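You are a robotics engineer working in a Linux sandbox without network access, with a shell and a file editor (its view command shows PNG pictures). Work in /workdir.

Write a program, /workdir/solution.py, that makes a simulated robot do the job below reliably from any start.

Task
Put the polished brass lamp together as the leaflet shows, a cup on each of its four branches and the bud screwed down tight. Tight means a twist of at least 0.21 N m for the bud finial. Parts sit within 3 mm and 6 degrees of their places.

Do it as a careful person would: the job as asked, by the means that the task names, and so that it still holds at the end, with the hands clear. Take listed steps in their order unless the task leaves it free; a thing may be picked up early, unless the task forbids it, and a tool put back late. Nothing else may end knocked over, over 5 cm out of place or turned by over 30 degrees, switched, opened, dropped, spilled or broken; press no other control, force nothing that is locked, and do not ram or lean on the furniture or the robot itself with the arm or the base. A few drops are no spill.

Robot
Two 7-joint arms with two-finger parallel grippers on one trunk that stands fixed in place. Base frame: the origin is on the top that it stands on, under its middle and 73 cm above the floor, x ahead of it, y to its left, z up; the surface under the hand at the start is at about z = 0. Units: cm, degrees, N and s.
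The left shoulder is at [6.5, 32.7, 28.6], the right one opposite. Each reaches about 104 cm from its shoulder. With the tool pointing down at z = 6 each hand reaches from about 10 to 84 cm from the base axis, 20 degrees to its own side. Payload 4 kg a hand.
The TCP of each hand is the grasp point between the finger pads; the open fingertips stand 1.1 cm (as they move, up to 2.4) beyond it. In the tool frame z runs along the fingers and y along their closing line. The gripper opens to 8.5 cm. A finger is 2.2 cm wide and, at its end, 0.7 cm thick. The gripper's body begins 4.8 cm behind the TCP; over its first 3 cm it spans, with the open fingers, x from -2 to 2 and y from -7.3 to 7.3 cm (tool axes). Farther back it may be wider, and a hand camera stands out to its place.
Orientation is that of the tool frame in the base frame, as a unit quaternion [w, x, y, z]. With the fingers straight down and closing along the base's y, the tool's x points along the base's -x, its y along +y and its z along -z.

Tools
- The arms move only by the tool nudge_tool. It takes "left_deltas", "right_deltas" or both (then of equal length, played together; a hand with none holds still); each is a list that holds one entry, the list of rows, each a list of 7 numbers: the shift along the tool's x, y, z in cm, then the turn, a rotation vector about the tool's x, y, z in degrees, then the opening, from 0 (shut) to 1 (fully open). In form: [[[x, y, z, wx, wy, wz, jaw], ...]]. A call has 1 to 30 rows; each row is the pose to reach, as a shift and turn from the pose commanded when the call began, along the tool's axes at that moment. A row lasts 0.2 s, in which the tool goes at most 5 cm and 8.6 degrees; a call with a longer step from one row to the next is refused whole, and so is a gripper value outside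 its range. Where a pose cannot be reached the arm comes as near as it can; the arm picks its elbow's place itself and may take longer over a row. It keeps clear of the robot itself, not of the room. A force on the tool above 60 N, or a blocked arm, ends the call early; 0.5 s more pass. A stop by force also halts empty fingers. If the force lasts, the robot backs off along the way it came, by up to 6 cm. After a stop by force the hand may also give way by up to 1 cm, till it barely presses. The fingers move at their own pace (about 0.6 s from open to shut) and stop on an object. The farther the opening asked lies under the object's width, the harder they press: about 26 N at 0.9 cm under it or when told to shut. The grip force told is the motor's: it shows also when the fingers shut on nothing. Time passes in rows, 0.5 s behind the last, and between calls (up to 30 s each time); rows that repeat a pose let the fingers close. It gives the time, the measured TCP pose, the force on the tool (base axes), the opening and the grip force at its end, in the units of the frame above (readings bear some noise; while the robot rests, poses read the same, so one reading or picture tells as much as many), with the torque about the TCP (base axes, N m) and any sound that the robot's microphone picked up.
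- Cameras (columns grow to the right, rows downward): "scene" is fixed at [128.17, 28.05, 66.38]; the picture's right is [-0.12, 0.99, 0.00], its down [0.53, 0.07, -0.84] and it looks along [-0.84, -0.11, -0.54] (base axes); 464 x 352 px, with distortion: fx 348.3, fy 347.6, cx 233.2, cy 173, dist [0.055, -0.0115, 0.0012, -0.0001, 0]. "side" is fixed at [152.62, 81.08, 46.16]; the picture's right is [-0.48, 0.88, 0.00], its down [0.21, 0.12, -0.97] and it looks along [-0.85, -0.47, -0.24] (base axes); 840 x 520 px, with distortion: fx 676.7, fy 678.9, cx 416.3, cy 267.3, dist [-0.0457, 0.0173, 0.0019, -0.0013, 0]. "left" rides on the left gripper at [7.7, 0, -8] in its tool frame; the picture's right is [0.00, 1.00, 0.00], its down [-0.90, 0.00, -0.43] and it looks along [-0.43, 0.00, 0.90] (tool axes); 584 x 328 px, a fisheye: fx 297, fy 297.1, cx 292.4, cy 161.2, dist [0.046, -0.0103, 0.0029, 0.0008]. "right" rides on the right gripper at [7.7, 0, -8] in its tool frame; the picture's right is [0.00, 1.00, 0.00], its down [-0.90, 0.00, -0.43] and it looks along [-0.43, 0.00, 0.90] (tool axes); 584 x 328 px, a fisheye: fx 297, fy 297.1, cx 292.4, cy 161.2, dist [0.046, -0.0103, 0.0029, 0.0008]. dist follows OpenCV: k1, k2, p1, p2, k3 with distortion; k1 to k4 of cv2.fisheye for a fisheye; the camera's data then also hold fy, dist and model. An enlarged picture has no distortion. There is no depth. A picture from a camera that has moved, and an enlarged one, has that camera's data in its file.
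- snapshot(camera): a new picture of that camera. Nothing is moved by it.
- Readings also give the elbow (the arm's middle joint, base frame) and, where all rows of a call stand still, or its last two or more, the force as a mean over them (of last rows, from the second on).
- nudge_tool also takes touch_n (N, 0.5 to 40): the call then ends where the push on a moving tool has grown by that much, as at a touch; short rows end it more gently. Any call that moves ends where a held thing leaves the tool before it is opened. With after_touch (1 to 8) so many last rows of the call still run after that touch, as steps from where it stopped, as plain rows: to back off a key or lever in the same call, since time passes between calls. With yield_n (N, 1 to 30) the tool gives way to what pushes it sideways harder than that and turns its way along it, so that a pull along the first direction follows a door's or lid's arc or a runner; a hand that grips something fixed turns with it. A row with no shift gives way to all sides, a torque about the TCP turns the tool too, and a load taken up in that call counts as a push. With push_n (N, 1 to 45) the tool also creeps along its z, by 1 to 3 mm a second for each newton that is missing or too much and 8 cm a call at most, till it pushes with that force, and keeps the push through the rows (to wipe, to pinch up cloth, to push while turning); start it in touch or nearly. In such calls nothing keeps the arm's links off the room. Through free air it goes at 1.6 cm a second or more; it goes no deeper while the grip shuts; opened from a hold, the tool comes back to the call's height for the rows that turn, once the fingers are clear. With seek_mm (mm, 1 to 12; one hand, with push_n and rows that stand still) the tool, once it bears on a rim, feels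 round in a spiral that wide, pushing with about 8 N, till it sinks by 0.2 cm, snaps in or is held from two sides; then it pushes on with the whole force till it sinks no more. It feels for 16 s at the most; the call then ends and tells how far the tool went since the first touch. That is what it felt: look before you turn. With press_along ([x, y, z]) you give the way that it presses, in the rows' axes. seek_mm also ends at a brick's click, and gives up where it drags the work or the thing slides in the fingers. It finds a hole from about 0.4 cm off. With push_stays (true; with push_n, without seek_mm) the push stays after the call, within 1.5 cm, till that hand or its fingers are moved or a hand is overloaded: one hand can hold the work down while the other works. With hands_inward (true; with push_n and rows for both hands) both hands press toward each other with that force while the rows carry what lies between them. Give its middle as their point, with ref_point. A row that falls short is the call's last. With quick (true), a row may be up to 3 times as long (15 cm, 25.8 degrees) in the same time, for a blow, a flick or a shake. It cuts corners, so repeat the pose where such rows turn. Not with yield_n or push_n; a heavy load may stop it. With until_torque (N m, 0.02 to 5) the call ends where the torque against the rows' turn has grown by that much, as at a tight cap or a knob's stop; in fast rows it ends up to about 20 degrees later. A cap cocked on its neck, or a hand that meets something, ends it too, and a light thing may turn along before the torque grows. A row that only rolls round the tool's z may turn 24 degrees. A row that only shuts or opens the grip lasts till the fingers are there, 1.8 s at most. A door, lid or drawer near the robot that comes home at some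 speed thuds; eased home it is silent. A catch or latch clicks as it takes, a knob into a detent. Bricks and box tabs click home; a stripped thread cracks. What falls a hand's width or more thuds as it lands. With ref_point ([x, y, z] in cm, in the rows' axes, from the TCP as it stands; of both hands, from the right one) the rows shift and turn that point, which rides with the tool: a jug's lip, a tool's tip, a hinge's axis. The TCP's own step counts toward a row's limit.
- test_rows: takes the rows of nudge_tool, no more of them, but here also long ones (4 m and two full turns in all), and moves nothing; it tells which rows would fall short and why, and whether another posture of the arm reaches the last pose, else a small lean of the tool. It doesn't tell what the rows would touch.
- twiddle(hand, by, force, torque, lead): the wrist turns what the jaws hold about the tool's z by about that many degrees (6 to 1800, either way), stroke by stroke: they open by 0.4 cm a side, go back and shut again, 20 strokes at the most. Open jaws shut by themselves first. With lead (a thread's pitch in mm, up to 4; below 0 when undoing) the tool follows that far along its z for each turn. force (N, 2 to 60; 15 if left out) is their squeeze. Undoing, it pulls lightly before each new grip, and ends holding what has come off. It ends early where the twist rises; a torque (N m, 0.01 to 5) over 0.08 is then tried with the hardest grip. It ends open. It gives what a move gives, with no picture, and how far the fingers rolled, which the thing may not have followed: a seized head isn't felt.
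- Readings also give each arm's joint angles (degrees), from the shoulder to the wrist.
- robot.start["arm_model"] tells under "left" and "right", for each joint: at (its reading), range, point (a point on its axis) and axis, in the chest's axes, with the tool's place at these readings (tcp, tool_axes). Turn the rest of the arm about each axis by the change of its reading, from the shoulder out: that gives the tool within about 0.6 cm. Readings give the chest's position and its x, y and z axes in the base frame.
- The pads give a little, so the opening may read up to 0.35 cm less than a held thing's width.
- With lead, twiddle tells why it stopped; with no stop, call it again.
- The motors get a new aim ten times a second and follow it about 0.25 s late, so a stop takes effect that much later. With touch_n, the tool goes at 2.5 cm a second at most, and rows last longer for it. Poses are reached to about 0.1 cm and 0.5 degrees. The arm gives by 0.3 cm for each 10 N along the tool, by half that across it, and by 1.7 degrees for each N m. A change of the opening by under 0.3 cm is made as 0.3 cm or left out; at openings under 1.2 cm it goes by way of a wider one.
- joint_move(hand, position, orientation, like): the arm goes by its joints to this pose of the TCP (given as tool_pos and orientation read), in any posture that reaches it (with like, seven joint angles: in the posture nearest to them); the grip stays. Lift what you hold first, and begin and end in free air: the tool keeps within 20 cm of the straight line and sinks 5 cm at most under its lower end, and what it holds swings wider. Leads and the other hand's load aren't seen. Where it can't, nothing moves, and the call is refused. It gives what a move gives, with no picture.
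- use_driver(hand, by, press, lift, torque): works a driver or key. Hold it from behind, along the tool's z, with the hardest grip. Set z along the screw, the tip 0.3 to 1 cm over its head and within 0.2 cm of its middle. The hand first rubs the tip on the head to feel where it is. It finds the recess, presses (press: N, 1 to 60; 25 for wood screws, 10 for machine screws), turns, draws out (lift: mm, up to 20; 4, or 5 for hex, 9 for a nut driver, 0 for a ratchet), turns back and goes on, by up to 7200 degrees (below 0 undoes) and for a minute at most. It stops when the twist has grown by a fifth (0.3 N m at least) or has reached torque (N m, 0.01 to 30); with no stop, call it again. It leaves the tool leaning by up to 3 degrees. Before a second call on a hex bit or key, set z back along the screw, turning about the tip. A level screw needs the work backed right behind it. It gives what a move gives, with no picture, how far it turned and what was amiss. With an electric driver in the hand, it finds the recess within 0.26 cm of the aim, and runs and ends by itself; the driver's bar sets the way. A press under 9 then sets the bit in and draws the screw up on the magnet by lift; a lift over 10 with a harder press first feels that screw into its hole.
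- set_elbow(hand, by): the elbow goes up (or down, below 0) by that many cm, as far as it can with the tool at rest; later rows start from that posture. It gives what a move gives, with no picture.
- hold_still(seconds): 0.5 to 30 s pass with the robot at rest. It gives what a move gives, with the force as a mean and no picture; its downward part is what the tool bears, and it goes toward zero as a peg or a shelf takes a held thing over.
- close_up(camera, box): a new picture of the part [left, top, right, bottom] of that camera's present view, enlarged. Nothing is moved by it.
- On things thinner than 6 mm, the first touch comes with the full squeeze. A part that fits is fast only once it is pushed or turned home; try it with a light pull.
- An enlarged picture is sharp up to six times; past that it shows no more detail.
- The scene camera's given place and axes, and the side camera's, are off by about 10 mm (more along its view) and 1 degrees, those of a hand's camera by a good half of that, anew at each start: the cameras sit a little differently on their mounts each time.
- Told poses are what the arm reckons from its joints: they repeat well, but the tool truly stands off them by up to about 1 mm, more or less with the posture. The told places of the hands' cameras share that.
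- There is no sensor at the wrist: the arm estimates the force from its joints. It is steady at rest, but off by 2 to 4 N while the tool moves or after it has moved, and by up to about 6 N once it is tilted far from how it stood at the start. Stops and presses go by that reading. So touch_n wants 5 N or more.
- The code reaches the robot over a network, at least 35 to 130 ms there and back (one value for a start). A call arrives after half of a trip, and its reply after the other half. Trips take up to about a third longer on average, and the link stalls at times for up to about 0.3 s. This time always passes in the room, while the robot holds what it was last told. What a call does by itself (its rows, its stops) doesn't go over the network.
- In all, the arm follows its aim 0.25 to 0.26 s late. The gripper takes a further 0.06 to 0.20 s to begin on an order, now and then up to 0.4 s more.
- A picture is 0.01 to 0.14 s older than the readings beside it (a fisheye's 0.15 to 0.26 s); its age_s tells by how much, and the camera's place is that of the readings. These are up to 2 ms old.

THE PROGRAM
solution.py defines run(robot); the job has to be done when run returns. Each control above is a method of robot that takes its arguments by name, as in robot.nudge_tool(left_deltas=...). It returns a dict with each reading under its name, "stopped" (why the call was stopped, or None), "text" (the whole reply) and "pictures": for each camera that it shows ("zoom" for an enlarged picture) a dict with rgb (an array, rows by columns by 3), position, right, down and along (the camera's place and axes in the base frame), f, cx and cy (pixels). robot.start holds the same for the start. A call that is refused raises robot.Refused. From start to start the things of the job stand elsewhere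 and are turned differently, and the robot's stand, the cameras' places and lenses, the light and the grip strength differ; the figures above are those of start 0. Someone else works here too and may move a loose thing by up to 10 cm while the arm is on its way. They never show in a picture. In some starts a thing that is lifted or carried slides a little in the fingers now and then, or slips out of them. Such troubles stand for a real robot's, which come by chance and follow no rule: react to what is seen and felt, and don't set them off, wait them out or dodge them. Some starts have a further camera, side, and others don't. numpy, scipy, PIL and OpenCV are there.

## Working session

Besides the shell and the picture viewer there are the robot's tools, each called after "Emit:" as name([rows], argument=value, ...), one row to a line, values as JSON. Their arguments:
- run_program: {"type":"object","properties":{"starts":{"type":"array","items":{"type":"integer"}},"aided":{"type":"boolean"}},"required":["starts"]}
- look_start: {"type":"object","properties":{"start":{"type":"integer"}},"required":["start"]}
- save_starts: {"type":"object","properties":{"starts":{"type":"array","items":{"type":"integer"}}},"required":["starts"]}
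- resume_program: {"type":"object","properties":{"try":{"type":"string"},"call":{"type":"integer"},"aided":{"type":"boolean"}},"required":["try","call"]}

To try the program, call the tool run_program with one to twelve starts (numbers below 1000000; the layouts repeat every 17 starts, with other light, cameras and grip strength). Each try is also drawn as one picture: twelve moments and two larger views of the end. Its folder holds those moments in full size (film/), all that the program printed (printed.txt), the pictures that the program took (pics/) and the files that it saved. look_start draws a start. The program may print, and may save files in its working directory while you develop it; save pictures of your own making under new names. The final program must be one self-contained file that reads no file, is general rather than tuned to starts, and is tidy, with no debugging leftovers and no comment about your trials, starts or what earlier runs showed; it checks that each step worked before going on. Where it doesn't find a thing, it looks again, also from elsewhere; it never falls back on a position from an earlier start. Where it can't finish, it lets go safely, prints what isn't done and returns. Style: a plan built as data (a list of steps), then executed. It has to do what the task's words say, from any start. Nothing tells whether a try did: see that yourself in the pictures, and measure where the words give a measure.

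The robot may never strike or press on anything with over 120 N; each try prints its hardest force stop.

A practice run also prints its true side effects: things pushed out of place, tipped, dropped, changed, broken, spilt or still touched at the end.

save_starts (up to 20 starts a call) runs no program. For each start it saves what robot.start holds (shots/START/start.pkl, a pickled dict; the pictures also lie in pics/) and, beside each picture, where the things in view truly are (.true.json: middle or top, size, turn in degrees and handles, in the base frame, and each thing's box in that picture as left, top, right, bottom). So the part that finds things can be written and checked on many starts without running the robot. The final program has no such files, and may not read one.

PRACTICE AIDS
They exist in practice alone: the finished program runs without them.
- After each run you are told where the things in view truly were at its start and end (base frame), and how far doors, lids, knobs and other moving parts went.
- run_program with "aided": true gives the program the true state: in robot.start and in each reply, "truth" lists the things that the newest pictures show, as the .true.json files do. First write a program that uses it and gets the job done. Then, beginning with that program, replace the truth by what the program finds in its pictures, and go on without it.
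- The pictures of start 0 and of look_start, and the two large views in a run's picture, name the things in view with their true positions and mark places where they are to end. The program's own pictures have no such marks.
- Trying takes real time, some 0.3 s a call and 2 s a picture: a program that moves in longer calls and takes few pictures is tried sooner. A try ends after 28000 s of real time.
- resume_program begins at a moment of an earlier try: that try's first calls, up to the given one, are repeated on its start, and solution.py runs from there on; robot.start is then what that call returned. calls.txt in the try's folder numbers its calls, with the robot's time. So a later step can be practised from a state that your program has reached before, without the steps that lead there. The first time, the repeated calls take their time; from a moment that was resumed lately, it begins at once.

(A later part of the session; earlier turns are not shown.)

```bash
cd /workdir && cat src/l_job.py src/k_skills.py
```

```text
# ------------------------------------------------------------------------------------------------------ job

@dataclass
class Survey:
    """Find the foot, on which all else is built, and the loose parts."""
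    name: str

    def advance(self, job):
        """Do the next thing that the step needs. Tells whether the step is over."""
        find_loose(job.hands, KIT, get_bearings(job.hands))
        job.built[self.name] = job.scene.lamp[0]
        return True


@dataclass
class Put:
    """Put a part on what an earlier step put in place: at this pose in its frame, from so high above it."""
    name: str
    shape: Shape
    on: str
    at: np.ndarray
    depth: float

    def advance(self, job):
        seat = Seat(self.shape, job.built[self.on], self.at, self.depth)
        for hand in job.hands:
            if part := hand.held:
                job.clear_up_doubts()
                if part.shape is self.shape and part.sure and put_on(hand, seat):
                    return job.adopt(self.name, part, seat)
                return job.regrip(hand, seat)
        if part := job.fallen_onto(seat):
            if seat.offset(part.pose)[1] < HOME:
                return job.adopt(self.name, part, seat)
            return take_off(job.hands, part, seat)
        job.clear_up_doubts()
        return job.fetch(seat)


@dataclass
class Tighten:
    """Screw down what an earlier step put on the rod, to this height and with this torque in N m."""
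    name: str
    part: str
    height: float
    torque: float

    def advance(self, job):
        bud, foot = job.built[self.part], job.built["foot"]
        job.clear_up_doubts()
        firm = screw_down(job.hands, bud, self.torque)
        views = inspect(job.hands, apply(foot.pose, 14 * Z), (35, 50))
        follow(foot, views, FLAT)
        bud.pose = foot.pose @ shift(self.height * Z)
        follow(bud, views, SLIDING, doubted=foot)
        if not firm or bud.pose[2, 3] > self.height + 0.3:
            raise Trouble("the bud is not down and tight")
        job.built[self.name] = bud
        return True


@dataclass
class Check:
    """See that the parts of these steps are still on their seats; where one is not, its step is to do again."""
    name: str
    parts: list

    def advance(self, job):
        foot = job.built["foot"]
        job.clear_up_doubts()
        views = inspect(job.hands, apply(foot.pose, 12 * Z))
        follow(foot, views, FLAT)
        for name in self.parts:
            if locate(job.built[name], views, ALOFT) is None:
                job.disown(name)
        if all(name in job.built for name in self.parts):
            job.built[self.name] = foot
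        return True


def on_rod(name, shape, height):
    return Put(name, shape, "foot", shift(height * Z), FOOT.height - height)


PLAN = [
    Survey("foot"),
    on_rod("stout stem", STOUT, 5.4),
    on_rod("hub", HUB, 9.4),
    *(Put(f"branch {k}", BRANCH, "hub", socket, 1.7) for k, socket in enumerate(SOCKETS, 1)),
    on_rod("slim stem", SLIM, 11.6),
    on_rod("dish", DISH, 16.6),
    on_rod("bud", BUD, 19.75),
    Tighten("tightening the bud", "bud", 19.0, 0.21),
    *(Put(f"cup {k}", CUP, f"branch {k}", shift(PIN), 1.0) for k in (1, 2, 3, 4)),
    Check("last look", [f"cup {k}" for k in (1, 2, 3, 4)])]


class Job:
    """The hands, what is known of the table, and how far the lamp has got."""

    def __init__(self, robot):
        self.scene = Scene()
        self.hands = left, right = Hand(robot, "left", self.scene), Hand(robot, "right", self.scene)
        left.other, right.other = right, left
        self.built, self.failed = {}, []

    def left_to_do(self):
        return [step for step in PLAN if step.name not in self.built]

    def missing(self):
        """The kinds of the parts that are neither on the lamp nor in a hand."""
        kinds = list(KIT)
        for part in self.scene.lamp[1:] + [hand.held for hand in self.hands if hand.held]:
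            kinds.remove(part.shape)
        return kinds

    def clear_up_doubts(self):
        """Look for the lamp and for loose parts that were not where they should be, or not seen well."""
        scene, searched = self.scene, False
        if not scene.lamp[0].sure:
            find_lamp(self.hands)
        scene.floor = LOW
        for _ in KIT:
            doubtful = [part for part in scene.loose if not part.sure and all(part is not hand.held for hand in self.hands)]
            if doubtful and not review(self.hands, doubtful[0].middle):
                doubtful[0].sure = True
                if not searched:
                    find_loose(self.hands, self.missing())
                searched = True
        scene.floor = GRAZE

    def fallen_onto(self, seat):
        """The part, if one has left the fingers above this seat and is now seen on it."""
        for part in self.scene.loose:
            if part.shape is seat.shape and not part.sure and seat.offset(part.pose)[0] < 1.5:
                views = inspect(self.hands, apply(seat.pose, seat.shape.middle), (35, 50))
                for height in np.arange(0, min(seat.depth, 1.7), 0.6):
                    trial = Thing(part.shape, shift(height * Z) @ seat.matched(part.pose))
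                    pose = locate(trial, views, (0.1, 0.1, 0.4, 2, 2, 10))
                    if pose is not None:
                        part.pose, part.sure = pose, True
                        return part
        return None

    def fetch(self, seat):
        """Pick up a part for the seat. If none is free, the fingers may brush a neighbour, or it is taken away."""
        scene = self.scene
        parts = [part for part in scene.loose if part.shape is seat.shape]
        if not parts:
            find_loose(self.hands, self.missing())
            raise Trouble(f"no {seat.shape.name} was seen")
        neighbours = [[other] for other in scene.loose if other not in parts
                      and any(np.linalg.norm(other.middle - part.middle) < 10 for part in parts)]
        for berth, choice in [(BERTH, parts), (-0.15, parts), *product([BERTH], neighbours)]:
            for thing in [scene.fixtures[0], *scene.loose]:
                thing.berth = berth
            if option := choose(self.hands, choice, seat, self.failed):
                break
        else:
            for part in parts:
                part.sure = False
            raise Trouble(f"no {seat.shape.name} can be gripped")
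        part, stance = option
        log('   take', stance.hand.side, _pp(part.pose), 'lean %.0f' % angle(stance.grip.tool[:3, 2], -Z), 'w', stance.grip.width, 'cost %.1f' % stance.cost, 'tool', stance.contact[:3, 2])  #DEV
        self.failed.append(stance.contact)
        take(stance, part)
        self.failed.pop()

    def regrip(self, hand, seat):
        """Get rid of a grip that does not suit the seat."""
        if not (hand.held.shape is seat.shape is BRANCH and hand.held.sure and hand_over(hand, seat)):
            put_away(hand)

    def adopt(self, name, part, seat):
        log('   seated', untwist(inverse(seat.matched(part.pose)) @ part.pose).round(2))  #DEV
        part.pose, part.berth = seat.matched(part.pose), BERTH
        self.scene.loose.remove(part)
        self.scene.lamp.append(part)
        seat.base.riders.append(part)
        self.built[name] = part
        return True

    def disown(self, name):
        part = self.built.pop(name)
        self.scene.lamp.remove(part)
        self.scene.loose.append(part)
        part.sure = False
        for thing in self.scene.lamp:
            thing.riders = [rider for rider in thing.riders if rider is not part]

    def do(self, step):
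        for _ in range(20):
            _checkpoint(self)  #DEV
            try:
                if step.advance(self):
                    return
            except (Trouble, self.hands[0].robot.Refused) as trouble:
                print(f"{step.name}: {trouble}")
                log('TROUBLE', trouble)  #DEV
        raise Trouble("too many attempts")

    def withdraw(self):
        """Put down what is still held, and take the hands away."""
        for hand in self.hands:
            try:
                if hand.held:
                    put_away(hand)
                hand.park()
            except (Trouble, hand.robot.Refused) as trouble:
                print(trouble)


def run(robot):
    job = Job(robot)
    try:
        for _ in range(len(PLAN) + 8):
            if job.left_to_do():
                job.do(job.left_to_do()[0])
    except Trouble as trouble:
        print(f"Giving up: {trouble}.")
    job.withdraw()
    left = ", ".join(step.name for step in job.left_to_do())
    print(f"Not done: {left}." if left else "The lamp is put together.")
# --------------------------------------------------------------------------------------------------- skills

# The leeway of a part on the table, in the other hand or on the lamp, in the own fingers, and of what takes a part.
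LAID, ALOFT, PINCHED = (0.6, 0.6, 0.15, 3, 3, 12), (0.3, 0.3, 0.3, 4, 4, 4), (0.4, 0.05, 0.4, 1.5, 8, 1.5)
TAKING = {FOOT: (0.2, 0.2, 0.03, 0.2, 0.2, 1), HUB: (0.2, 0.2, 0.05, 0.5, 0.5, 6), BRANCH: (0.3, 0.3, 0.1, 1, 1, 3)}
SLIDING = (0.06, 0.06, 0.4, 1, 1, 2)      # of a part on its seat
HOVER = 1.8     # how high a part is held over the mouth of its seat while it is lined up


def glance(hand, thing):
    return hand.look(thing.middle, 2 * thing.shape.radius + 3)


def locate(thing, views, leeway, reaches=COARSE):
    """The pose near the expected one at which the views show a thing, or none."""
    hand = views[-1].hand
    screens = hand.scene.things(thing, *hand.scene.fixtures)
    screens.append(Thing(fingers(round(hand.other.width, 1)), hand.other.pose))
    pose, support = fit(views, thing.shape, thing.pose, leeway, reaches, screens)
    if thing.shape is HUB and not thing.riders and leeway is not ASKEW:
        pose = by_sockets(views, pose, screens)
    log('      locate', thing.shape.name, untwist(inverse(thing.pose) @ pose).round(2), 'support %.2f' % support, 'brass %.2f' % brass_share(views[-1], thing.shape, pose, screens), pose[:3, 3], 'v', views[-1].n)  #DEV
    return pose if support > SEEN else None


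def follow(thing, views, leeway, reaches=COARSE, doubted=None):
    """Correct where a thing is; if the views do not show it there, it (or what it is part of) has to be looked for."""
    pose = locate(thing, views, leeway, reaches)
    if pose is None:
        (doubted or thing).sure = False
        raise Trouble(f"the {thing.shape.name} is not where it was")
    thing.move(pose)


def measure(hand):
    """Find out how the held part sits in the fingers, also if it has slid."""
    part, view = hand.held, glance(hand, hand.held)

    def attempt(x, z, swing):
        start = hand.pose @ twist((x, 0, z, 0, swing, 0)) @ hand.hold
        return fit([view], part.shape, start, PINCHED, COARSE, axes=hand.pose[:3, :3])

    def search(*swings):
        return best(attempt(*slid) for slid in product((0, 0.7, -0.7), (0, 0.7, -0.7), swings))

    pose, support = attempt(0, 0, 0)
    if support < 0.33 or not close(pose, part.pose, 0.35, 5):
        pose, support = search(0, 14, -14)
    if support < 0.33:
        pose, support = best([(pose, support), search(28, -28, 44, -44)])
    log('      measure', part.shape.name, untwist(inverse(hand.pose) @ pose @ inverse(hand.hold)).round(2), 'support %.2f' % support, pose[:3, 3], 'v', view.n)  #DEV
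    part.sure = support > SEEN
    if not part.sure:
        raise Trouble(f"the {part.shape.name} is not seen in the fingers")
    part.pose, hand.hold = pose, inverse(hand.pose) @ pose


def come_in(stance, part, leeway):
    """From behind a part, look and bring the open fingers around it. Gives the part's pose in them."""
    hand, views, tool = stance.hand, [], inverse(part.pose) @ stance.contact
    for back in (3.5, 2.5):
        views.append(glance(hand, part))
        follow(part, views, leeway)
        if leeway is LAID:
            part.pose = hand.scene.rested(part.shape, part.pose)
        if not close(part.pose @ tool, stance.contact, 0.6, 8):
            hand.slide(stance.contact @ shift(-BACK * Z))
            raise Trouble(f"the {part.shape.name} has shifted")
        hand.slide(part.pose @ tool @ shift(-back * Z))
    if not hand.slide(part.pose @ tool, 0.3, touch_n=8):
        part.sure = False
        hand.slide(hand.aim @ shift(-BACK * Z), 1.5)
        raise Trouble(f"the fingers met something on their way to the {part.shape.name}")
    return inverse(tool)


def grasp(stance, part, leeway):
    hand, hold = stance.hand, come_in(stance, part, leeway)
    hand.set_fingers(0)
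    hand.grip = stance.grip
    if abs(hand.width - stance.grip.width) > min(0.45, stance.grip.width / 2):
        part.sure = False
        release(hand)
        raise Trouble(f"the fingers missed the {part.shape.name}")
    hand.held, hand.hold = part, hold


def release(hand):
    """Let go and draw back along the fingers."""
    hand.held = None
    hand.set_fingers(hand.grip.opening)
    hand.slide(hand.aim @ shift(-BACK * Z), 1.5)


def get_behind(stance):
    stance.hand.other.park()
    stance.hand.prepare(stance.grip.opening)
    if not stance.hand.travel(stance.outer):
        raise Trouble(f"the {stance.hand.side} arm has no way to its grip")


def take(stance, part):
    get_behind(stance)
    grasp(stance, part, LAID)
    stance.hand.slide(shift(RISE * Z) @ stance.hand.aim, 1.0)
    measure(stance.hand)


def at_lamp(hands, part, choice, rise):
    """Get behind a part that is on the lamp, for one of these grips. Gives the stance."""
    options = [stance for hand in hands
               for stance in islice(Reach(hand, alike(part.shape, part.pose), choice, rise, part).nearest(), 1)]
    if not options:
        raise Trouble(f"the {part.shape.name} cannot be gripped on the lamp")
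    stance = min(options, key=lambda stance: stance.cost)
    get_behind(stance)
    return stance


def take_off(hands, part, seat):
    """Lift a part that has stuck above its seat off the lamp again."""
    rise = seat.rise - seat.offset(part.pose)[1]
    stance = at_lamp(hands, part, [grip for grip in grips(part.shape) if grip.final], rise)
    grasp(stance, part, ALOFT)
    stance.hand.slide(shift(rise * Z) @ stance.hand.aim, 0.5)


def lower(hand, level, marks, touch=6, wiggle=0):
    """Lead the held part straight down past a level till it touches, slowly about the marked heights above it."""
    start, poses = hand.aim @ hand.hold, []
    height = start[2, 3] - level
    while height > -0.8:
        height -= 0.1 if any(-0.9 < height - mark < 0.6 for mark in marks) else 0.45
        sway = turn(wiggle * bearing(60 * len(poses), 90))
        poses.append(shift((level + height - start[2, 3]) * Z) @ start @ sway @ inverse(hand.hold))
    hand.glide(poses, touch_n=touch)


def set_down(hand, ways):
    """Leave the held part in a free place, in one of these ways of resting. Tells whether there was one."""
    part, (poses, costs) = hand.held, rests(hand.scene, hand.held, ways)
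    stance = len(poses) and hand.reach(Reach(hand, poses, [hand.as_held], RISE).nearest(costs), "upper")
    if not stance:
        return False
    with suppress(Trouble):
        measure(hand)
        hand.slide(shift(2 * Z) @ stance.pose @ inverse(hand.hold))
    lower(hand, stance.pose[2, 3], [0])
    release(hand)
    follow(part, [glance(hand, part)], LAID)
    return True


def put_away(hand):
    """Leave the held part on the table, resting as steadily as the grip allows."""
    shape = hand.held.shape
    if not any(set_down(hand, [way]) for way in resting(shape)[:3]):
        raise Trouble(f"there is no place for the {shape.name}")


def hand_over(giver, seat):
    """Pass the held part to the other hand, in a grip that suits the seat. Tells whether that worked."""
    taker, part = giver.other, giver.held
    for posture, stance in islice(meetings(giver, seat), 3):
        taker.park()
        if not giver.travel(posture):
            continue
        measure(giver)
        giver.slide(stance.pose @ inverse(giver.hold))
        taker.prepare(stance.grip.opening)
        if taker.travel(stance.outer):
            try:
                grasp(stance, part, ALOFT)
            except Trouble as trouble:
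                print(trouble)
                continue
            release(giver)
            giver.park()
            measure(taker)
            return True
    taker.park()
    for grip in grips(part.shape):
        grip.cost += 3 * (grip.width == giver.grip.width)
    return False


def onlookers(stance, seat):
    """The hands that watch a part go onto its seat, each in its place: the free one from two sides, or the holder."""
    hand, watcher, spheres = stance.hand, stance.hand.other, hand_spheres(stance.grip.opening)
    path = np.array([stance.contact @ shift(-BACK * Z), *(shift(up * Z) @ stance.contact for up in range(0, 18, 4))])
    claimed = Balls(np.concatenate([*placed(path, spheres), hand.arm.links(stance.outer)]), 3)
    hovering, target = (shift((seat.depth + HOVER) * Z) @ pose for pose in (stance.contact, seat.pose))
    target, screens = target[:3, 3], [Balls(placed(hovering, spheres), 0)]
    watcher.prepare(OPEN)
    tools = np.concatenate([viewpoints(watcher, target, slants, distance, (0, 30, -30), screens)
                            for slants, distance in (((50, 62, 74), 25), ((42, 62), 34))])
    rays = (tools @ watcher.camera)[:, :3, 3] - target
    end_on = ramp(abs(unit(rays * (1, 1, 0)) @ seat.base.pose[:3, 0]), 0.75, 0.95) * (seat.base.shape is BRANCH)
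    drawbacks = np.linalg.norm(rays, axis=1) / 3 + 5 * end_on
    likeness = 3 * ramp(parallax(watcher, tools, target, (hovering @ hand.camera)[:3, 3]), 70, 20)
    for _ in range(2):
        if watcher.visit(tools, drawbacks + likeness, [claimed]):
            yield watcher
            angles = parallax(watcher, tools, target, watcher.eye)
            likeness = np.where(angles > 35, 6 * ramp(angles, 70, 35), np.inf)
    yield hand


def whole_lamp(hand):
    return hand.look(apply(hand.scene.lamp[0].pose, 12 * Z), 28)


def register(views, base):
    """Correct the pose of views from one place so that they show a thing of the lamp where it is reckoned to be."""
    seen = locate(base, views, ASKEW, NEAR)
    for view in views if seen is not None else []:
        view.told = base.pose @ inverse(seen) @ view.told
    return views


def sight_seat(views, seat, reaches):
    """Correct where the thing that takes a part is; where the views show too little of it, go by the whole crown."""
    pose, watcher = locate(seat.base, views, TAKING[seat.base.shape], reaches), views[0].hand
    if pose is not None:
        seat.base.move(pose)
    elif seat.base.shape is not FOOT and not watcher.held:
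        follow_crown(views, watcher.scene)


def line_up(stance, seat):
    """Bring the held part down to just above its seat and see exactly how the two stand. Gives an onlooker."""
    hand, part, eyes = stance.hand, stance.hand.held, onlookers(stance, seat)
    measure(hand)
    eye = next(eyes)
    sights = [[whole_lamp(eye)]]
    follow(hand.scene.lamp[0], sights[0], FLAT, WIDE[2:] + NEAR)
    sight_seat(sights[0], seat, COARSE)
    if not Reach(hand, [seat.matched(part.pose)], [hand.as_held], seat.rise).feasible():
        raise Trouble(f"the {part.shape.name} or the lamp has shifted")
    hand.slide(shift((seat.depth + HOVER) * Z) @ seat.matched(part.pose) @ inverse(hand.hold))
    measure(hand)
    sights[0].append(eye.look(part.pose[:3, 3], 12))
    sights += [[whole_lamp(second), second.look(part.pose[:3, 3], 12)] for second in islice(eyes, 1)]
    sight_seat(sum(sights, []), seat, NEAR)
    pose = locate(part, [view for views in sights for view in register(views, seat.base)], ALOFT)
    if pose is not None:
        part.pose, hand.hold = pose, inverse(hand.pose) @ pose
    return eye


def is_down(part, seat, eye, height):
    """Whether an onlooker, or else the hand that holds it, sees the part upright and so near above its seat."""
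    pose = locate(part, register([whole_lamp(eye)], seat.base), SLIDING)
    if pose is None and eye.other.held:
        measure(eye.other)
        pose = part.pose
    log('      home?', pose is not None and np.round(seat.offset(pose), 2))  #DEV
    if pose is None or angle(pose[:3, 2], Z) > 5:
        return False
    beside, above = seat.offset(pose)
    return beside < 0.35 and -0.4 < above < height


def insert(hand, seat, eye):
    """Lower the held part home from above its seat, feeling for the way in if it stands on the rim."""
    part, goal = hand.held, seat.matched(hand.held.pose)

    def height():
        return seat.offset(part.pose)[1]

    for aside in (0 * X, *(0.2 * bearing(azimuth, 90) for azimuth in (0, 180, 60, 240, 120, 300))):
        hand.settle(shift(aside + (seat.depth + 0.7) * Z) @ goal)
        lower(hand, goal[2, 3], [seat.depth, 0])
        log('      short %.2f' % height())  #DEV
        if height() < seat.depth - (0.8 if part.shape is BRANCH else 0.3):
            break
    else:
        hand.scene.lamp[0].sure = False
        raise Trouble(f"the {part.shape.name} did not find its way in")
    for touch, wiggle in ((12, 0), (12, 1), (16, 1.5)):
        if height() < seat.near + 0.3 and is_down(part, seat, eye, seat.near):
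            return
        lower(hand, goal[2, 3], [height(), 0], touch, wiggle)
        measure(hand)
        log('      pushed %.2f' % height())  #DEV
        if angle(part.pose[:3, 2], Z) > 5:
            raise Trouble(f"the {part.shape.name} has turned in the fingers")
    if not is_down(part, seat, eye, seat.near):
        raise Trouble(f"the {part.shape.name} did not go home")


def put_on(hand, seat):
    """Put the held part on its seat and let go. Tells whether the grip allows it."""
    part, foot, seating = hand.held, hand.scene.lamp[0], seat.reach(hand, [hand.as_held])
    square_to_post = np.cos(4 * np.radians(angle(seating.poses[:, :3, 0], foot.pose[:3, 3] * (1, 1, 0)))) + 1
    hand.other.park()
    stance = hand.reach(seating.nearest(3 * square_to_post * (part.shape is HUB)), "upper")
    if not stance:
        return False
    try:
        eye = line_up(stance, seat)
        insert(hand, seat, eye)
    except Trouble:
        hand.slide(shift((seat.rise - seat.offset(part.pose)[1]) * Z) @ hand.aim if hand.held
                   else hand.aim @ shift(-BACK * Z), 0.5)
        raise
    release(hand)
    part.pose = seat.matched(part.pose)
    part.sure = is_down(part, seat, eye, HOME)
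    hand.other.park()
    if not part.sure:
        raise Trouble(f"the {part.shape.name} is not seen on its seat")
    return True


def screw_down(hands, bud, torque):
    """Turn the bud from above till it stands firm against more than the torque. Tells whether it did."""
    upright = [grip for grip in grips(BUD) if grip.tool[2, 2] < -0.999 and abs(grip.tool[0, 3]) < 0.1]
    stance = at_lamp(hands, bud, [grip for grip in upright if grip.width > 3], 0)
    hand, firm = stance.hand, False
    come_in(stance, bud, ALOFT)
    hand.grip = stance.grip
    for margin in (1.45, 1.45, 1.45, 1.45, 1.45, 1.3, 1.3, 1.2, 1.2):       # less, should the fingers slip
        rolled, stopped = hand.twiddle(1800, margin * torque)
        if firm := stopped and rolled < 20:
            hand.twiddle(10, 1.8 * torque)
            break
    hand.opening = stance.grip.opening
    hand.slide(hand.aim @ shift(-BACK * Z), 1.5)
    return firm
```

```bash
cd /workdir && cat w/tr.sh; w/tr.sh 025_start2 150 | wc -l;  w/tr.sh 025_start2 150 | head -120
```

```text
#!/bin/bash
# tr.sh run: the outline of a trace
grep -aE '^(STEP|TROUBLE|ALL|real|   take|   seated|      (short|pushed|twiddle|lamp|crown)|Trace|[A-Za-z<_>.]*(Error|Trouble)|PRINT Giv)|REFUSED' /workdir/runs/$1/trace.txt | sed -E 's/ z\[[^]]*\] x\[[^]]*\]//; s/ tool \[.*//; s/ +/ /g' | cut -c1-${2:-110} | tr '\n' '|' | sed 's/|STEP/\nSTEP/g'; echo
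16
STEP foot
STEP stout stem| take right (45.25 39.64 0.80) lean 60 w 4.25 cost 2.7| short -0.01| seated [0. 0. 0. 0. 0. 0.]
STEP hub| take left (47.62 27.00 0.80) lean 40 w 5.8 cost 3.4| #482 joint_move REFUSED it found no way there; nothing moved {'hand': '', 'position': [32.8, -2.9, 22.9], 'orientation': [0.7, -0.3, -0.5, -0.3], 'li| #484 joint_move REFUSED it found no way there; nothing moved {'hand': '', 'position': [32.8, -2.9, 22.9], 'orientation': [0.7, -0.3, -0.5, -0.3], 'li| short 0.00| seated [ 0. 0. 0. -0. 0. -0.]
STEP branch 1| take left (17.74 -23.12 1.24) lean 90 w 1.02 cost 11.2| #702 joint_move REFUSED it found no way there; nothing moved {'hand': '', 'position': [36.0, -0.0, 36.0], 'orientation': [0.4, 0.7, 0.3, -0.5], 'like| short -0.02| seated [0. 0. 0. 0. 0. 0.]
STEP branch 2| take left (15.28 -20.64 1.27) lean 90 w 1.02 cost 11.2| take left (40.82 -20.52 0.51) lean 90 w 5.18 cost 11.7| #1247 joint_move REFUSED it found no way there; nothing moved {'hand': '', 'position': [44.0, 16.0, 26.0], 'orientation': [0.4, 0.8, 0.5, -0.2], 'lik| short -0.01| seated [0. 0. 0. 0. 0. 0.]
STEP branch 3| take right (48.07 0.31 0.43) lean 90 w 5.18 cost 11.8| #1587 joint_move REFUSED it found no way there; nothing moved {'hand': '', 'position': [44.0, -16.0, 26.0], 'orientation': [0.3, -0.4, 0.7, 0.5], 'li| short 3.30| short 3.35| short 3.33| short 3.31| short 3.33| short 3.34| short 3.35|TROUBLE the branch did not find its way in| lamp support 0.47 (34.69 15.26 0.03)| crown [-0.04 -0.04 -0.03 0.05 0.59 -0.49] support 0.53 v 478| take right (51.09 -7.07 3.28) lean 0 w 0.7 cost 5.8|TROUBLE the branch is not where it was| take left (48.27 -8.68 1.80) lean 0 w 0.7 cost 6.3| short 0.02| seated [0. 0. 0. 0. 0. 0.]
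STEP branch 4| take right (11.83 -7.09 1.24) lean 105 w 1.78 cost 16.0| #2393 joint_move REFUSED it found no way there; nothing moved {'hand': '', 'position': [44.0, -16.0, 26.0], 'orientation': [0.4, -0.6, 0.6, 0.4], 'li| short -0.01| seated [0. 0. 0. 0. 0. 0.]
STEP slim stem| take left (68.04 25.47 1.20) lean 80 w 2.6 cost 8.4| short -0.01| seated [0. 0. 0. 0. 0. 0.]
STEP dish| take left (52.03 47.72 0.80) lean 0 w 2.2 cost 2.6| short 0.11| seated [0. 0. 0. 0. 0. 0.]
STEP bud| take left (57.16 26.33 2.70) lean 90 w 3.05 cost 7.6| #2726 joint_move REFUSED it found no way there; nothing moved {'hand': '', 'position': [39.7, 23.8, 31.0], 'orientation': [-0.6, -0.4, 0.6, -0.4], 'l| #2727 joint_move REFUSED it found no way there; nothing moved {'hand': '', 'position': [35.7, 16.9, 38.9], 'orientation': [-0.6, -0.4, 0.6, -0.4], 'l| #2728 joint_move REFUSED it found no way there; nothing moved {'hand': '', 'position': [39.7, 23.8, 39.0], 'orientation': [-0.6, -0.4, 0.6, -0.4], 'l| short 0.03| seated [ 0. 0. 0. -0. 0. -0.]
STEP tightening the bud
STEP cup 1| take left (54.62 33.14 0.80) lean 0 w 4.3 cost 0.5| short -0.02| seated [ 0. 0. 0. 0. -0. -0.]
STEP cup 2| take left (59.79 37.16 0.80) lean 0 w 4.3 cost 0.6|TROUBLE the cup is not where it was| take left (56.55 42.04 0.80) lean 0 w 4.3 cost 0.6| #2835 joint_move REFUSED it found no way there; nothing moved {'hand': '', 'position': [45.5, 11.2, 26.1], 'orientation': [0.8, -0.6, -0.1, 0.2], 'li| #2837 joint_move REFUSED it found no way there; nothing moved {'hand': '', 'position': [45.5, 11.2, 26.1], 'orientation': [0.8, -0.6, -0.1, 0.2], 'li| #2838 joint_move REFUSED it found no way there; nothing moved {'hand': '', 'position': [39.7, 8.1, 24.6], 'orientation': [0.8, -0.6, -0.2, 0.0], 'lik| #2840 joint_move REFUSED it found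 no way there; nothing moved {'hand': '', 'position': [39.7, 8.1, 24.6], 'orientation': [0.8, -0.6, -0.2, 0.0], 'lik| short -0.05| seated [ 0. 0. 0. 0. -0. -0.]
STEP cup 3| take left (63.36 31.53 0.80) lean 15 w 4.3 cost 1.2| #2890 joint_move REFUSED it found no way there; nothing moved {'hand': '', 'position': [28.7, 1.1, 24.6], 'orientation': [0.8, -0.6, -0.2, 0.0], 'lik| #2891 joint_move REFUSED it found no way there; nothing moved {'hand': '', 'position': [28.7, 1.1, 30.6], 'orientation': [0.8, -0.6, -0.2, 0.0], 'lik| #2893 joint_move REFUSED it found no way there; nothing moved {'hand': '', 'position': [28.7, 1.1, 24.6], 'orientation': [0.8, -0.6, -0.2, 0.0], 'lik| short -0.04| seated [ 0. 0. 0. 0. -0. -0.]
STEP cup 4| take right (57.16 16.06 1.00) lean 30 w 4.3 cost 4.3| short -0.06| seated [ 0. 0. 0. 0. -0. -0.]
STEP last look|ALL DONE|real 7831.383364915848 cpu 568.358228252 MB 394|
```

```bash
cd /workdir && cat src/g_hand.py src/f_arm.py
```

```text
# ---------------------------------------------------------------------------------------------------- hands

OPEN = 8.53


def facing(direction, top):
    """Axes whose z runs along the direction and whose x leans toward top."""
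    z = unit(direction)
    y = unit(np.cross(z, top))
    return frame(np.column_stack([np.cross(y, z), y, z]))


def bearing(azimuth, slant):
    """The unit vector that leans from straight up by the slant."""
    return (turn(azimuth * Z) @ turn(slant * Y))[:3, 2]


class Hand:
    """One arm with its gripper and camera."""

    def __init__(self, robot, side, scene):
        self.robot, self.side, self.scene, self.arm, self.other = robot, side, scene, Arm(side), None
        self.read(robot.start)
        self.lens = robot.start["pictures"][side]
        self.camera, self.mount = inverse(self.pose) @ told_camera(self.lens), np.eye(4)
        self.aim, self.opening, self.settled = self.pose, OPEN, True
        self.held, self.hold, self.grip = None, None, None      # the thing in the fingers, its pose in them, and how
        self.home = self.arm.solve(shift((24, 54 * self.arm.outward, 46)) @ facing(-Z, X))
        self.home = self.home[0][self.home[1].argmin()]

    def read(self, reply):
        w, *xyz = reply[f"{self.side}_orientation"]
        self.pose = frame(Rotation.from_quat([*xyz, w]).as_matrix(), reply[f"{self.side}_tool_pos"])
        self.posture = np.array(reply[f"{self.side}_joint angles"], float)
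        self.width, self.force = reply[f"{self.side}_grip_width"], np.array(reply[f"{self.side}_wrist_force"], float)

    def note(self, reply, aim):
        """Take in the reply to a move. Where the tool did not get to its aim, it goes on from where it is."""
        self.read(reply)
        self.aim = self.pose if reply["stopped"] or not close(aim, self.pose, 0.25, 1) else aim
        self.settled = False
        if self.held:
            self.held.pose = self.pose @ self.hold
            if self.width < self.grip.width / 2 or "left the tool" in (reply["stopped"] or ""):
                raise self.lose()
        return reply

    @property
    def as_held(self):
        """The grip as it has turned out."""
        return replace(self.grip, tool=inverse(self.hold), slack=0.1)

    def lose(self):
        """Open the fingers and reckon that the part has fallen. Gives the trouble to raise."""
        part, self.held = self.held, None
        part.pose, part.sure = shift((self.scene.ground(part.middle)[0] - part.bounds[0][2]) * Z) @ part.pose, False
        self.set_fingers(self.grip.opening)
        return Trouble(f"the {part.shape.name} has left the fingers")

    # Moving

    def glide(self, poses, **options):
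        """Lead the tool through the poses, a row each. Tells whether it got through."""
        for k in range(0, len(poses), 30):
            back, rows = inverse(self.aim), poses[k:k + 30]
            deltas = [[*untwist(back @ pose).tolist(), float(np.clip(self.opening / OPEN, 0, 1))] for pose in rows]
            reply = self.note(self.robot.nudge_tool(**{f"{self.side}_deltas": [deltas]}, **options), rows[-1])
            if reply["stopped"] or not close(self.pose, rows[-1], 1, 4):
                return False
        return True

    def slide(self, goal, step=2.5, **options):
        return self.glide(between(self.aim, goal, step, 3 * step), **options)

    def settle(self, goal):
        """Bring the held part to a pose, working off what the joints' friction leaves of a short move."""
        self.slide(goal @ inverse(self.hold))
        for _ in range(2):
            miss = (goal - self.held.pose)[:3, 3] * (1, 1, 0)
            if np.linalg.norm(miss) > 0.04:
                self.slide(shift(miss) @ self.aim)

    def rise(self, height):
        """Go straight up to this height, if nothing known is in the way."""
        poses = between(self.aim, shift(max(height - self.aim[2, 3], 0) * Z) @ self.aim, 2.5, 5)
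        room = clearance(placed(np.array([self.aim, *poses]), self.spheres()), self.obstacles())
        if room.min() >= min(room[0], 0) - 0.05:
            self.glide(poses)

    def set_fingers(self, opening):
        self.opening = opening
        self.glide([self.aim] * 2)

    def twiddle(self, degrees, torque):
        """Screw on what is between the fingers. Gives how far they rolled, and whether the torque was reached."""
        reply = self.robot.twiddle(hand=self.side, by=degrees, force=20, torque=torque, lead=PITCH)
        self.read(reply)
        self.aim, self.settled = self.pose, False
        return reply["fingers rolled"], "twist" in (reply["stopped"] or "")

    def prepare(self, opening):
        """Set the empty fingers, after going home if there is no room for that here."""
        if opening > self.opening and clearance(placed(self.pose, hand_spheres(opening)), self.obstacles(), GRAZE) < 0.3:
            self.park()
        if opening != self.opening:
            self.set_fingers(opening)

    def spheres(self):
        """The hand with what it holds, in the tool's frame."""
        own = hand_spheres(round(self.width, 1))
        return np.concatenate([own, placed(self.hold, part_spheres(self.held.shape))]) if self.held else own

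    def body(self, berth=3.0):
        """The whole arm, as an obstacle to the other one."""
        return Balls(np.concatenate([placed(self.pose, self.spheres()), self.arm.links(self.posture)]), berth)

    def obstacles(self):
        return [*self.scene.things(self.held, self.other.held), self.other.body()]

    def postures(self, tools, obstacles):
        """For each pose of the tool the best clear posture, and its cost (infinite where there is none)."""
        options, strain = self.arm.solve(tools)
        strain[hand_gaps(tools, self.spheres(), obstacles, self.scene.floor).min(0) < Route.MARGIN] = np.inf
        fair = np.isfinite(strain)
        clear = self.arm.link_gaps(options[fair], obstacles, self.scene.floor).min(0) >= Route.MARGIN
        strain[fair] += np.where(clear, 0, np.inf)
        costs = strain + abs(options - self.posture).max(-1) / 150
        return options[np.arange(len(tools)), costs.argmin(1)], costs.min(1)

    def travel(self, posture):
        """Swing the arm to a posture, clear of all that is known. Tells whether there was a way."""
        refused = []
        while len(refused) < 5 and sum(np.array_equal(stop, posture) for stop in refused) < 2:
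            stops = Route(self.arm, self.spheres(), self.obstacles(), self.scene.floor).find(self.posture, posture, refused)
            for stop in stops:
                tool = self.arm.forward(stop)[1]
                x, y, z, w = Rotation.from_matrix(tool[:3, :3]).as_quat().tolist()
                try:
                    reply = self.robot.joint_move(hand=self.side, position=tool[:3, 3].tolist(),
                                                  orientation=[w, x, y, z], like=stop.tolist())
                except self.robot.Refused:
                    refused.append(stop)
                    break
                if self.note(reply, tool)["stopped"]:
                    raise Trouble(f"the {self.side} arm was stopped on its way: {reply['stopped']}")
            else:
                return bool(stops)
        return False

    def reach(self, stances, end):
        """Go to the named end of the first stance, of a few, to which there is a way. Gives that stance, or none."""
        return next((stance for stance in islice(stances, 4) if self.travel(getattr(stance, end))), None)

    def visit(self, tools, extra=0, avoid=()):
        """Go to the most convenient of these poses, each at an extra cost. Tells whether there was a way."""
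        if not len(tools):
            return False
        postures, costs = self.postures(np.array(tools), [*self.obstacles(), *avoid])
        costs += extra
        for _ in range(6):
            k = costs.argmin()
            if np.isinf(costs[k]):
                break
            if self.travel(postures[k]):
                return True
            costs[abs(postures - postures[k]).max(1) < 30] = np.inf
        return False

    def parked(self):
        """The arm at its home, as an obstacle to the other one."""
        tool = self.arm.forward(self.home)[1]
        return Balls(np.concatenate([placed(tool, hand_spheres(OPEN)), self.arm.links(self.home)]), 3.0)

    def park(self):
        """Get out of the other arm's way."""
        if abs(self.posture - self.home).max() > 12 and not self.travel(self.home):
            raise Trouble(f"the {self.side} arm has no way home")

    # Looking

    @property
    def eye(self):
        return (self.pose @ self.camera)[:3, 3]

    def looking(self, target, direction, distance, top, pan=0):
        """The tool's pose at which the camera, off from the target in this direction, looks at it (or so far aside)."""
        eye = shift(target + distance * unit(direction)) @ facing(-unit(direction), top) @ turn(90 * Z) @ turn(pan * Y)
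        return eye @ inverse(self.camera @ self.mount)

    def zoom(self, box):
        if not self.settled:
            self.read(self.robot.hold_still(seconds=0.5))
            self.settled = True
        return self.robot.close_up(camera=self.side, box=[int(v) for v in box])["pictures"]["zoom"]

    def look(self, target, size):
        """An enlarged view of so many cm around a point."""
        ray, lens = apply(inverse(self.pose @ self.camera @ self.mount), target), self.lens
        off = np.radians(angle(ray, Z))
        middle = (lens["cx"], lens["cy"]) + unit(ray[:2]) * lens["f"] * off * np.polyval(
            [*lens["dist"][::-1], 1], off ** 2)
        half, frame_size = max(lens["f"] * size / 2 / np.linalg.norm(ray), 30), np.array(lens["rgb"].shape[1::-1])
        middle = np.clip(middle, 0, frame_size)
        return View(self.zoom([*np.maximum(middle - half, 0), *np.minimum(middle + half, frame_size)]), self)

    def panorama(self):
        height, width = self.lens["rgb"].shape[:2]
        columns = (0.09 * width, 0.52 * width), (0.48 * width, 0.91 * width)
        rows = (0, 0.6 * height), (0.4 * height, height)
        return View(stitched([self.zoom((left, top, right, bottom))
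                              for top, bottom in rows[::-1] for left, right in columns]), self)


# ----------------------------------------------------------------------------------------------------- arms

UPPER_ARM, FOREARM, WRIST = 42.07, 31.43, 30.95
JOINT_LOW = np.array([-175, -126, -175, 2, -175, -117, -175])
JOINT_HIGH = np.array([175, 126, 175, 145, 175, 117, 175])
SWIVELS = np.array([0, 20, -20, 40, -40, 60, -60])
WORKSPACE = np.array([(-32, -82, 0), (92, 82, 100)])
HALF_TURN = np.diag([-1.0, -1, 1])


def euler(order, angles):
    matrices = Rotation.from_euler(order, angles.reshape(-1, len(order)), degrees=True).as_matrix()
    return matrices.reshape(*angles.shape[:-1], 3, 3)


def zyz(axes, sign):
    """The angles of a ball joint that turns about z, y and z; the sign is that of the middle one."""
    return np.degrees(np.stack([np.arctan2(sign * axes[..., 1, 2], sign * axes[..., 0, 2]),
                                sign * np.arccos(np.clip(axes[..., 2, 2], -1, 1)),
                                np.arctan2(sign * axes[..., 2, 1], -sign * axes[..., 2, 0])], axis=-1))


class Arm:
    """The geometry of one arm: ball joints at the shoulder and the wrist, with the elbow between them."""

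    def __init__(self, side):
        self.side, self.outward = side, 1 if side == "left" else -1
        self.shoulder = np.array([6, 33 * self.outward, 28.6])
        self.signs = np.array([-1, 1, 1, 1, 1, 1, 1] if side == "left" else [1, 1, -1, 1, -1, 1, -1])

    def sidestep(self, heading, hinge):
        """How far the joints' sideways offsets move the elbow, given the first joint's angle and the elbow's axis."""
        heading = np.radians(heading)
        return self.outward * (1.17 * (np.cos(heading) * Y - np.sin(heading) * X) - 1.28 * hinge)

    def forward(self, postures):
        """The elbow and the tool's pose at each posture."""
        q = postures * self.signs
        upper = euler("ZYZ", q[..., :3])
        fore = upper @ euler("Y", q[..., 3:4])
        elbows = self.shoulder + UPPER_ARM * upper[..., 2] + self.sidestep(q[..., :1], upper[..., 1])
        tools = np.zeros((*q.shape[:-1], 4, 4))
        tools[..., :3, :3], tools[..., 3, 3] = fore @ euler("ZYZ", q[..., 4:]) @ HALF_TURN, 1
        tools[..., :3, 3] = elbows + FOREARM * fore[..., 2] + WRIST * tools[..., :3, 2]
        return elbows, tools

    @staticmethod
    def span(reach):
        """For each swivel the first four joint angles, and the forearm's axes, that bring the wrist so far."""
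        length, ahead = np.linalg.norm(reach, axis=-1, keepdims=True), unit(reach)
        along = np.minimum((UPPER_ARM ** 2 - FOREARM ** 2 + length ** 2) / (2 * length), UPPER_ARM - 1e-4)
        up, swivel = unit(Z - ahead[..., 2:] * ahead), np.radians(SWIVELS)[:, None]
        out = np.cos(swivel) * up + np.sin(swivel) * np.cross(ahead, up)
        elbows = along * ahead + np.sqrt(UPPER_ARM ** 2 - along ** 2) * out
        hinge = np.cross(out, ahead)
        upper, fore = (np.stack([np.cross(hinge, z), hinge, z], axis=-1) for z in (unit(elbows), unit(reach - elbows)))
        shoulder = zyz(upper, np.where(upper[..., 2, 0] > 0, -1, 1))
        return np.concatenate([shoulder, angle(elbows, reach - elbows)[..., None]], axis=-1), fore

    def solve(self, tools):
        """Postures for each pose of the tool, by the elbow's swivel and the wrist's flip, and the strain of each."""
        reach = (tools[..., :3, 3] - WRIST * tools[..., :3, 2] - self.shoulder)[..., None, :]
        first, fore = self.span(reach)
        aside = self.sidestep(first[..., :1], fore[..., 1])
        first, fore = self.span(reach - aside)
        sound = np.tile(np.linalg.norm(self.sidestep(first[..., :1], fore[..., 1]) - aside, axis=-1) < 0.3, 2)
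        wrist = np.swapaxes(fore, -1, -2) @ tools[..., None, :3, :3] @ HALF_TURN
        q = np.concatenate([np.concatenate([first, zyz(wrist, flip)], axis=-1) for flip in (1, -1)], axis=-2)
        spare = np.minimum(q - JOINT_LOW, JOINT_HIGH - q).min(-1)
        strain = (np.tile(abs(SWIVELS), 2) / 40 + np.maximum(20 - spare, 0) / 8 + (q[..., 4] / 100) ** 2
                  + np.maximum(25 - abs(q[..., 5]), 0) / 10)
        return q * self.signs, np.where(sound & (spare > 3), strain, np.inf)

    def links(self, postures):
        """Spheres along the upper arm and the forearm."""
        elbows, tools = self.forward(postures)
        elbows, wrists = elbows[..., None, :], (tools[..., :3, 3] - WRIST * tools[..., :3, 2])[..., None, :]
        centres = np.concatenate([self.shoulder + (elbows - self.shoulder) * np.linspace(0.48, 1, 5)[:, None],
                                  elbows + (wrists - elbows) * np.linspace(0.2, 0.8, 4)[:, None]], axis=-2)
        radii = np.broadcast_to(np.array([5.5, 5, 5, 5.5, 6.8, 5.5, 4.8, 4.6, 4.8])[:, None], (*centres.shape[:-1], 1))
        return np.concatenate([centres, radii], axis=-1)

    def bulk(self, postures):
        """Spheres along the links and the wrist, up to the gripper's body."""
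        wrists = placed(self.forward(postures)[1], chain(-14 * Z, -31 * Z, 5.5, 4))
        return np.concatenate([self.links(postures), wrists], axis=-2)

    def link_gaps(self, postures, obstacles, floor):
        """The gaps between the links and the floor, each obstacle, and the own wrist and gripper."""
        links, bulk = self.links(postures), placed(self.forward(postures)[1], chain(-18 * Z, 0 * Z, 7, 4))
        own = np.linalg.norm(links[..., :4, None, :3] - bulk[..., None, :, :3], axis=-1).min((-1, -2)) - 14
        return np.concatenate([gaps(links, obstacles, floor + 2), [own]])


def hand_gaps(tools, spheres, obstacles, floor, enough=2.0):
    """The gaps between a hand at each pose and the floor, each obstacle, and the bounds of its workspace."""
    points = tools[..., None, :3, 3] - np.array([[0], [WRIST]]) * tools[..., None, :3, 2]
    inside = np.minimum(points - WORKSPACE[0], WORKSPACE[1] - points)[..., :2].min((-1, -2))
    return np.concatenate([gaps(placed(tools, spheres), obstacles, floor, enough), [inside]])


class Route:
    """Ways in joint space for an arm with what it holds, through postures in free air where need be."""
    MARGIN = 2.0

    def __init__(self, arm, spheres, obstacles, floor):
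        self.arm, self.spheres, self.obstacles, self.floor = arm, spheres, obstacles, floor

    def gaps(self, postures):
        return np.concatenate([hand_gaps(self.arm.forward(postures)[1], self.spheres, self.obstacles, self.floor),
                               self.arm.link_gaps(postures, self.obstacles, self.floor)])

    def open(self, start, end):
        """Whether the even swing between two postures is clear; near its ends each gap may be as tight as there."""
        extremes = placed(self.arm.forward(np.linspace(start, end, 8))[1], chain(-10 * X - WRIST * Z, 8 * X, 0, 2))
        length = np.linalg.norm(np.diff(extremes, axis=0), axis=-1).max(-1).sum()
        postures = np.linspace(start, end, int(length / 2) + 3)
        room, path = self.gaps(postures), self.arm.forward(postures)[1][:, :3, 3]
        eased = [room[:, k, None] - 0.05 + 0.15 * np.linalg.norm(path - path[k], axis=1) for k in (0, -1)]
        return bool(np.all(room >= np.minimum(self.MARGIN, np.minimum(*eased))))

    def legs(self, start, end):
        """The swing cut into legs on which the tool keeps as near the straight line as joint_move wants it."""
        path = self.arm.forward(np.linspace(start, end, 15))[1][:, :3, 3]
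        line = path[-1] - path[0]
        share = np.clip((path - path[0]) @ line / (line @ line + 1e-9), 0, 1)
        if (np.linalg.norm(path - path[0] - share[:, None] * line, axis=1).max() < 14
                and path[:, 2].min() > min(path[0, 2], path[-1, 2]) - 3):
            return [end]
        return self.legs(start, (start + end) / 2) + self.legs((start + end) / 2, end)

    def stops(self, start, end, count):
        """Clear postures to go by: above both ends, with the arm reared up, and strewn about these."""
        rng, found = np.random.default_rng(count), []
        for posture in (start, end):
            tool = self.arm.forward(posture)[1]
            options, strain = self.arm.solve(np.array([shift(up * Z) @ tool @ shift(-back * Z)
                                                       for up, back in product((0, 6, 14, 24), (0, 8))][1:]))
            distance = abs(options - posture).sum(-1) + 10 * strain
            found += [q[d.argmin()] for q, d in zip(options, distance) if np.isfinite(d.min())]
        for base, wrist, rear in product((0, 0.5, 1), (0, 0.5, 1), (0.35, 0.7, 1)):
            found.append(start + (end - start) * np.repeat([base, wrist], (4, 3)))
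            found[-1][1:4] += rear * ((-5, 0, 85) - found[-1][1:4])
        strewn = rng.choice(found, count) + rng.normal(0, (20, 12, 12, 15, 20, 20, 20), (count, 7))
        found = np.clip(np.array([*found, *strewn]), JOINT_LOW + 6, JOINT_HIGH - 6)
        return found[self.gaps(found).min(0) >= self.MARGIN]

    def find(self, start, end, refused):
        """The postures after the start, or none; ways that begin by going to a refused posture are left out."""
        for count in (0, 1, 60, 200):
            nodes = np.array([start, end, *(self.stops(start, end, count) if count else [])])
            costs = np.linalg.norm(nodes[:, None] - nodes, axis=-1) + 25
            checked = set()
            for _ in range(400):
                total, before = dijkstra(costs, indices=0, return_predecessors=True)
                if np.isinf(total[1]):
                    break
                way = [1]
                while way[0]:
                    way.insert(0, before[way[0]])
                for a, b in zip(way, way[1:]):
                    barred = a == 0 and any(abs(self.legs(start, nodes[b])[0] - q).max() < 5 for q in refused)
                    if barred or (a, b) not in checked and not self.open(nodes[a], nodes[b]):
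                        costs[a, b] = costs[b, a] = np.inf
                        break
                    checked.add((a, b))
                else:
                    return [leg for a, b in zip(way, way[1:]) for leg in self.legs(nodes[a], nodes[b])]
        return []
```

```bash
cd /workdir && grep -an '^STEP' runs/025_start2/trace.txt; grep -an '^STEP' runs/025_start3/trace.txt;  wc -l runs/025_start*/calls.txt; awk 'NR%100==0' runs/025_start2/calls.txt | cut -c1-150
```

```text
1:STEP foot
24:STEP stout stem
147:STEP hub
267:STEP branch 1
447:STEP branch 2
732:STEP branch 3
1166:STEP branch 4
1355:STEP slim stem
1446:STEP dish
1487:STEP bud
1531:STEP tightening the bud
1551:STEP cup 1
1590:STEP cup 2
1651:STEP cup 3
1698:STEP cup 4
1744:STEP last look
1:STEP foot
24:STEP stout stem
75:STEP hub
120:STEP branch 1
208:STEP branch 2
267:STEP branch 3
326:STEP branch 4
391:STEP slim stem
438:STEP dish
478:STEP bud
519:STEP tightening the bud
539:STEP cup 1
582:STEP cup 2
624:STEP cup 3
664:STEP cup 4
704:STEP last look
   901 runs/025_start13/calls.txt
   832 runs/025_start14/calls.txt
   652 runs/025_start16/calls.txt
  2940 runs/025_start2/calls.txt
   702 runs/025_start24/calls.txt
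   709 runs/025_start3/calls.txt
   720 runs/025_start4/calls.txt
   703 runs/025_start8/calls.txt
   736 runs/025_start9/calls.txt
  8895 total
100 194.2 s joint_move
200 384.0 s close_up
300 570.2 s hold_still
400 731.1 s joint_move
500 896.1 s close_up
600 1109.4 s close_up
700 1267.7 s joint_move
800 1453.7 s joint_move
900 1617.2 s close_up
1000 1779.8 s close_up
1100 1953.0 s close_up
1200 2124.0 s joint_move
1300 2293.5 s joint_move
1400 2479.7 s close_up
1500 2640.7 s joint_move
1600 2824.1 s nudge_tool
1700 2988.0 s joint_move
1800 3130.1 s joint_move
1900 3292.5 s joint_move
2000 3472.5 s close_up
2100 3633.8 s hold_still
2200 3795.1 s close_up
2300 3982.5 s hold_still
2400 4164.4 s close_up
2500 4315.7 s joint_move
2600 4507.3 s joint_move
2700 4686.6 s nudge_tool
2800 5063.4 s hold_still
2900 5214.7 s nudge_tool
```

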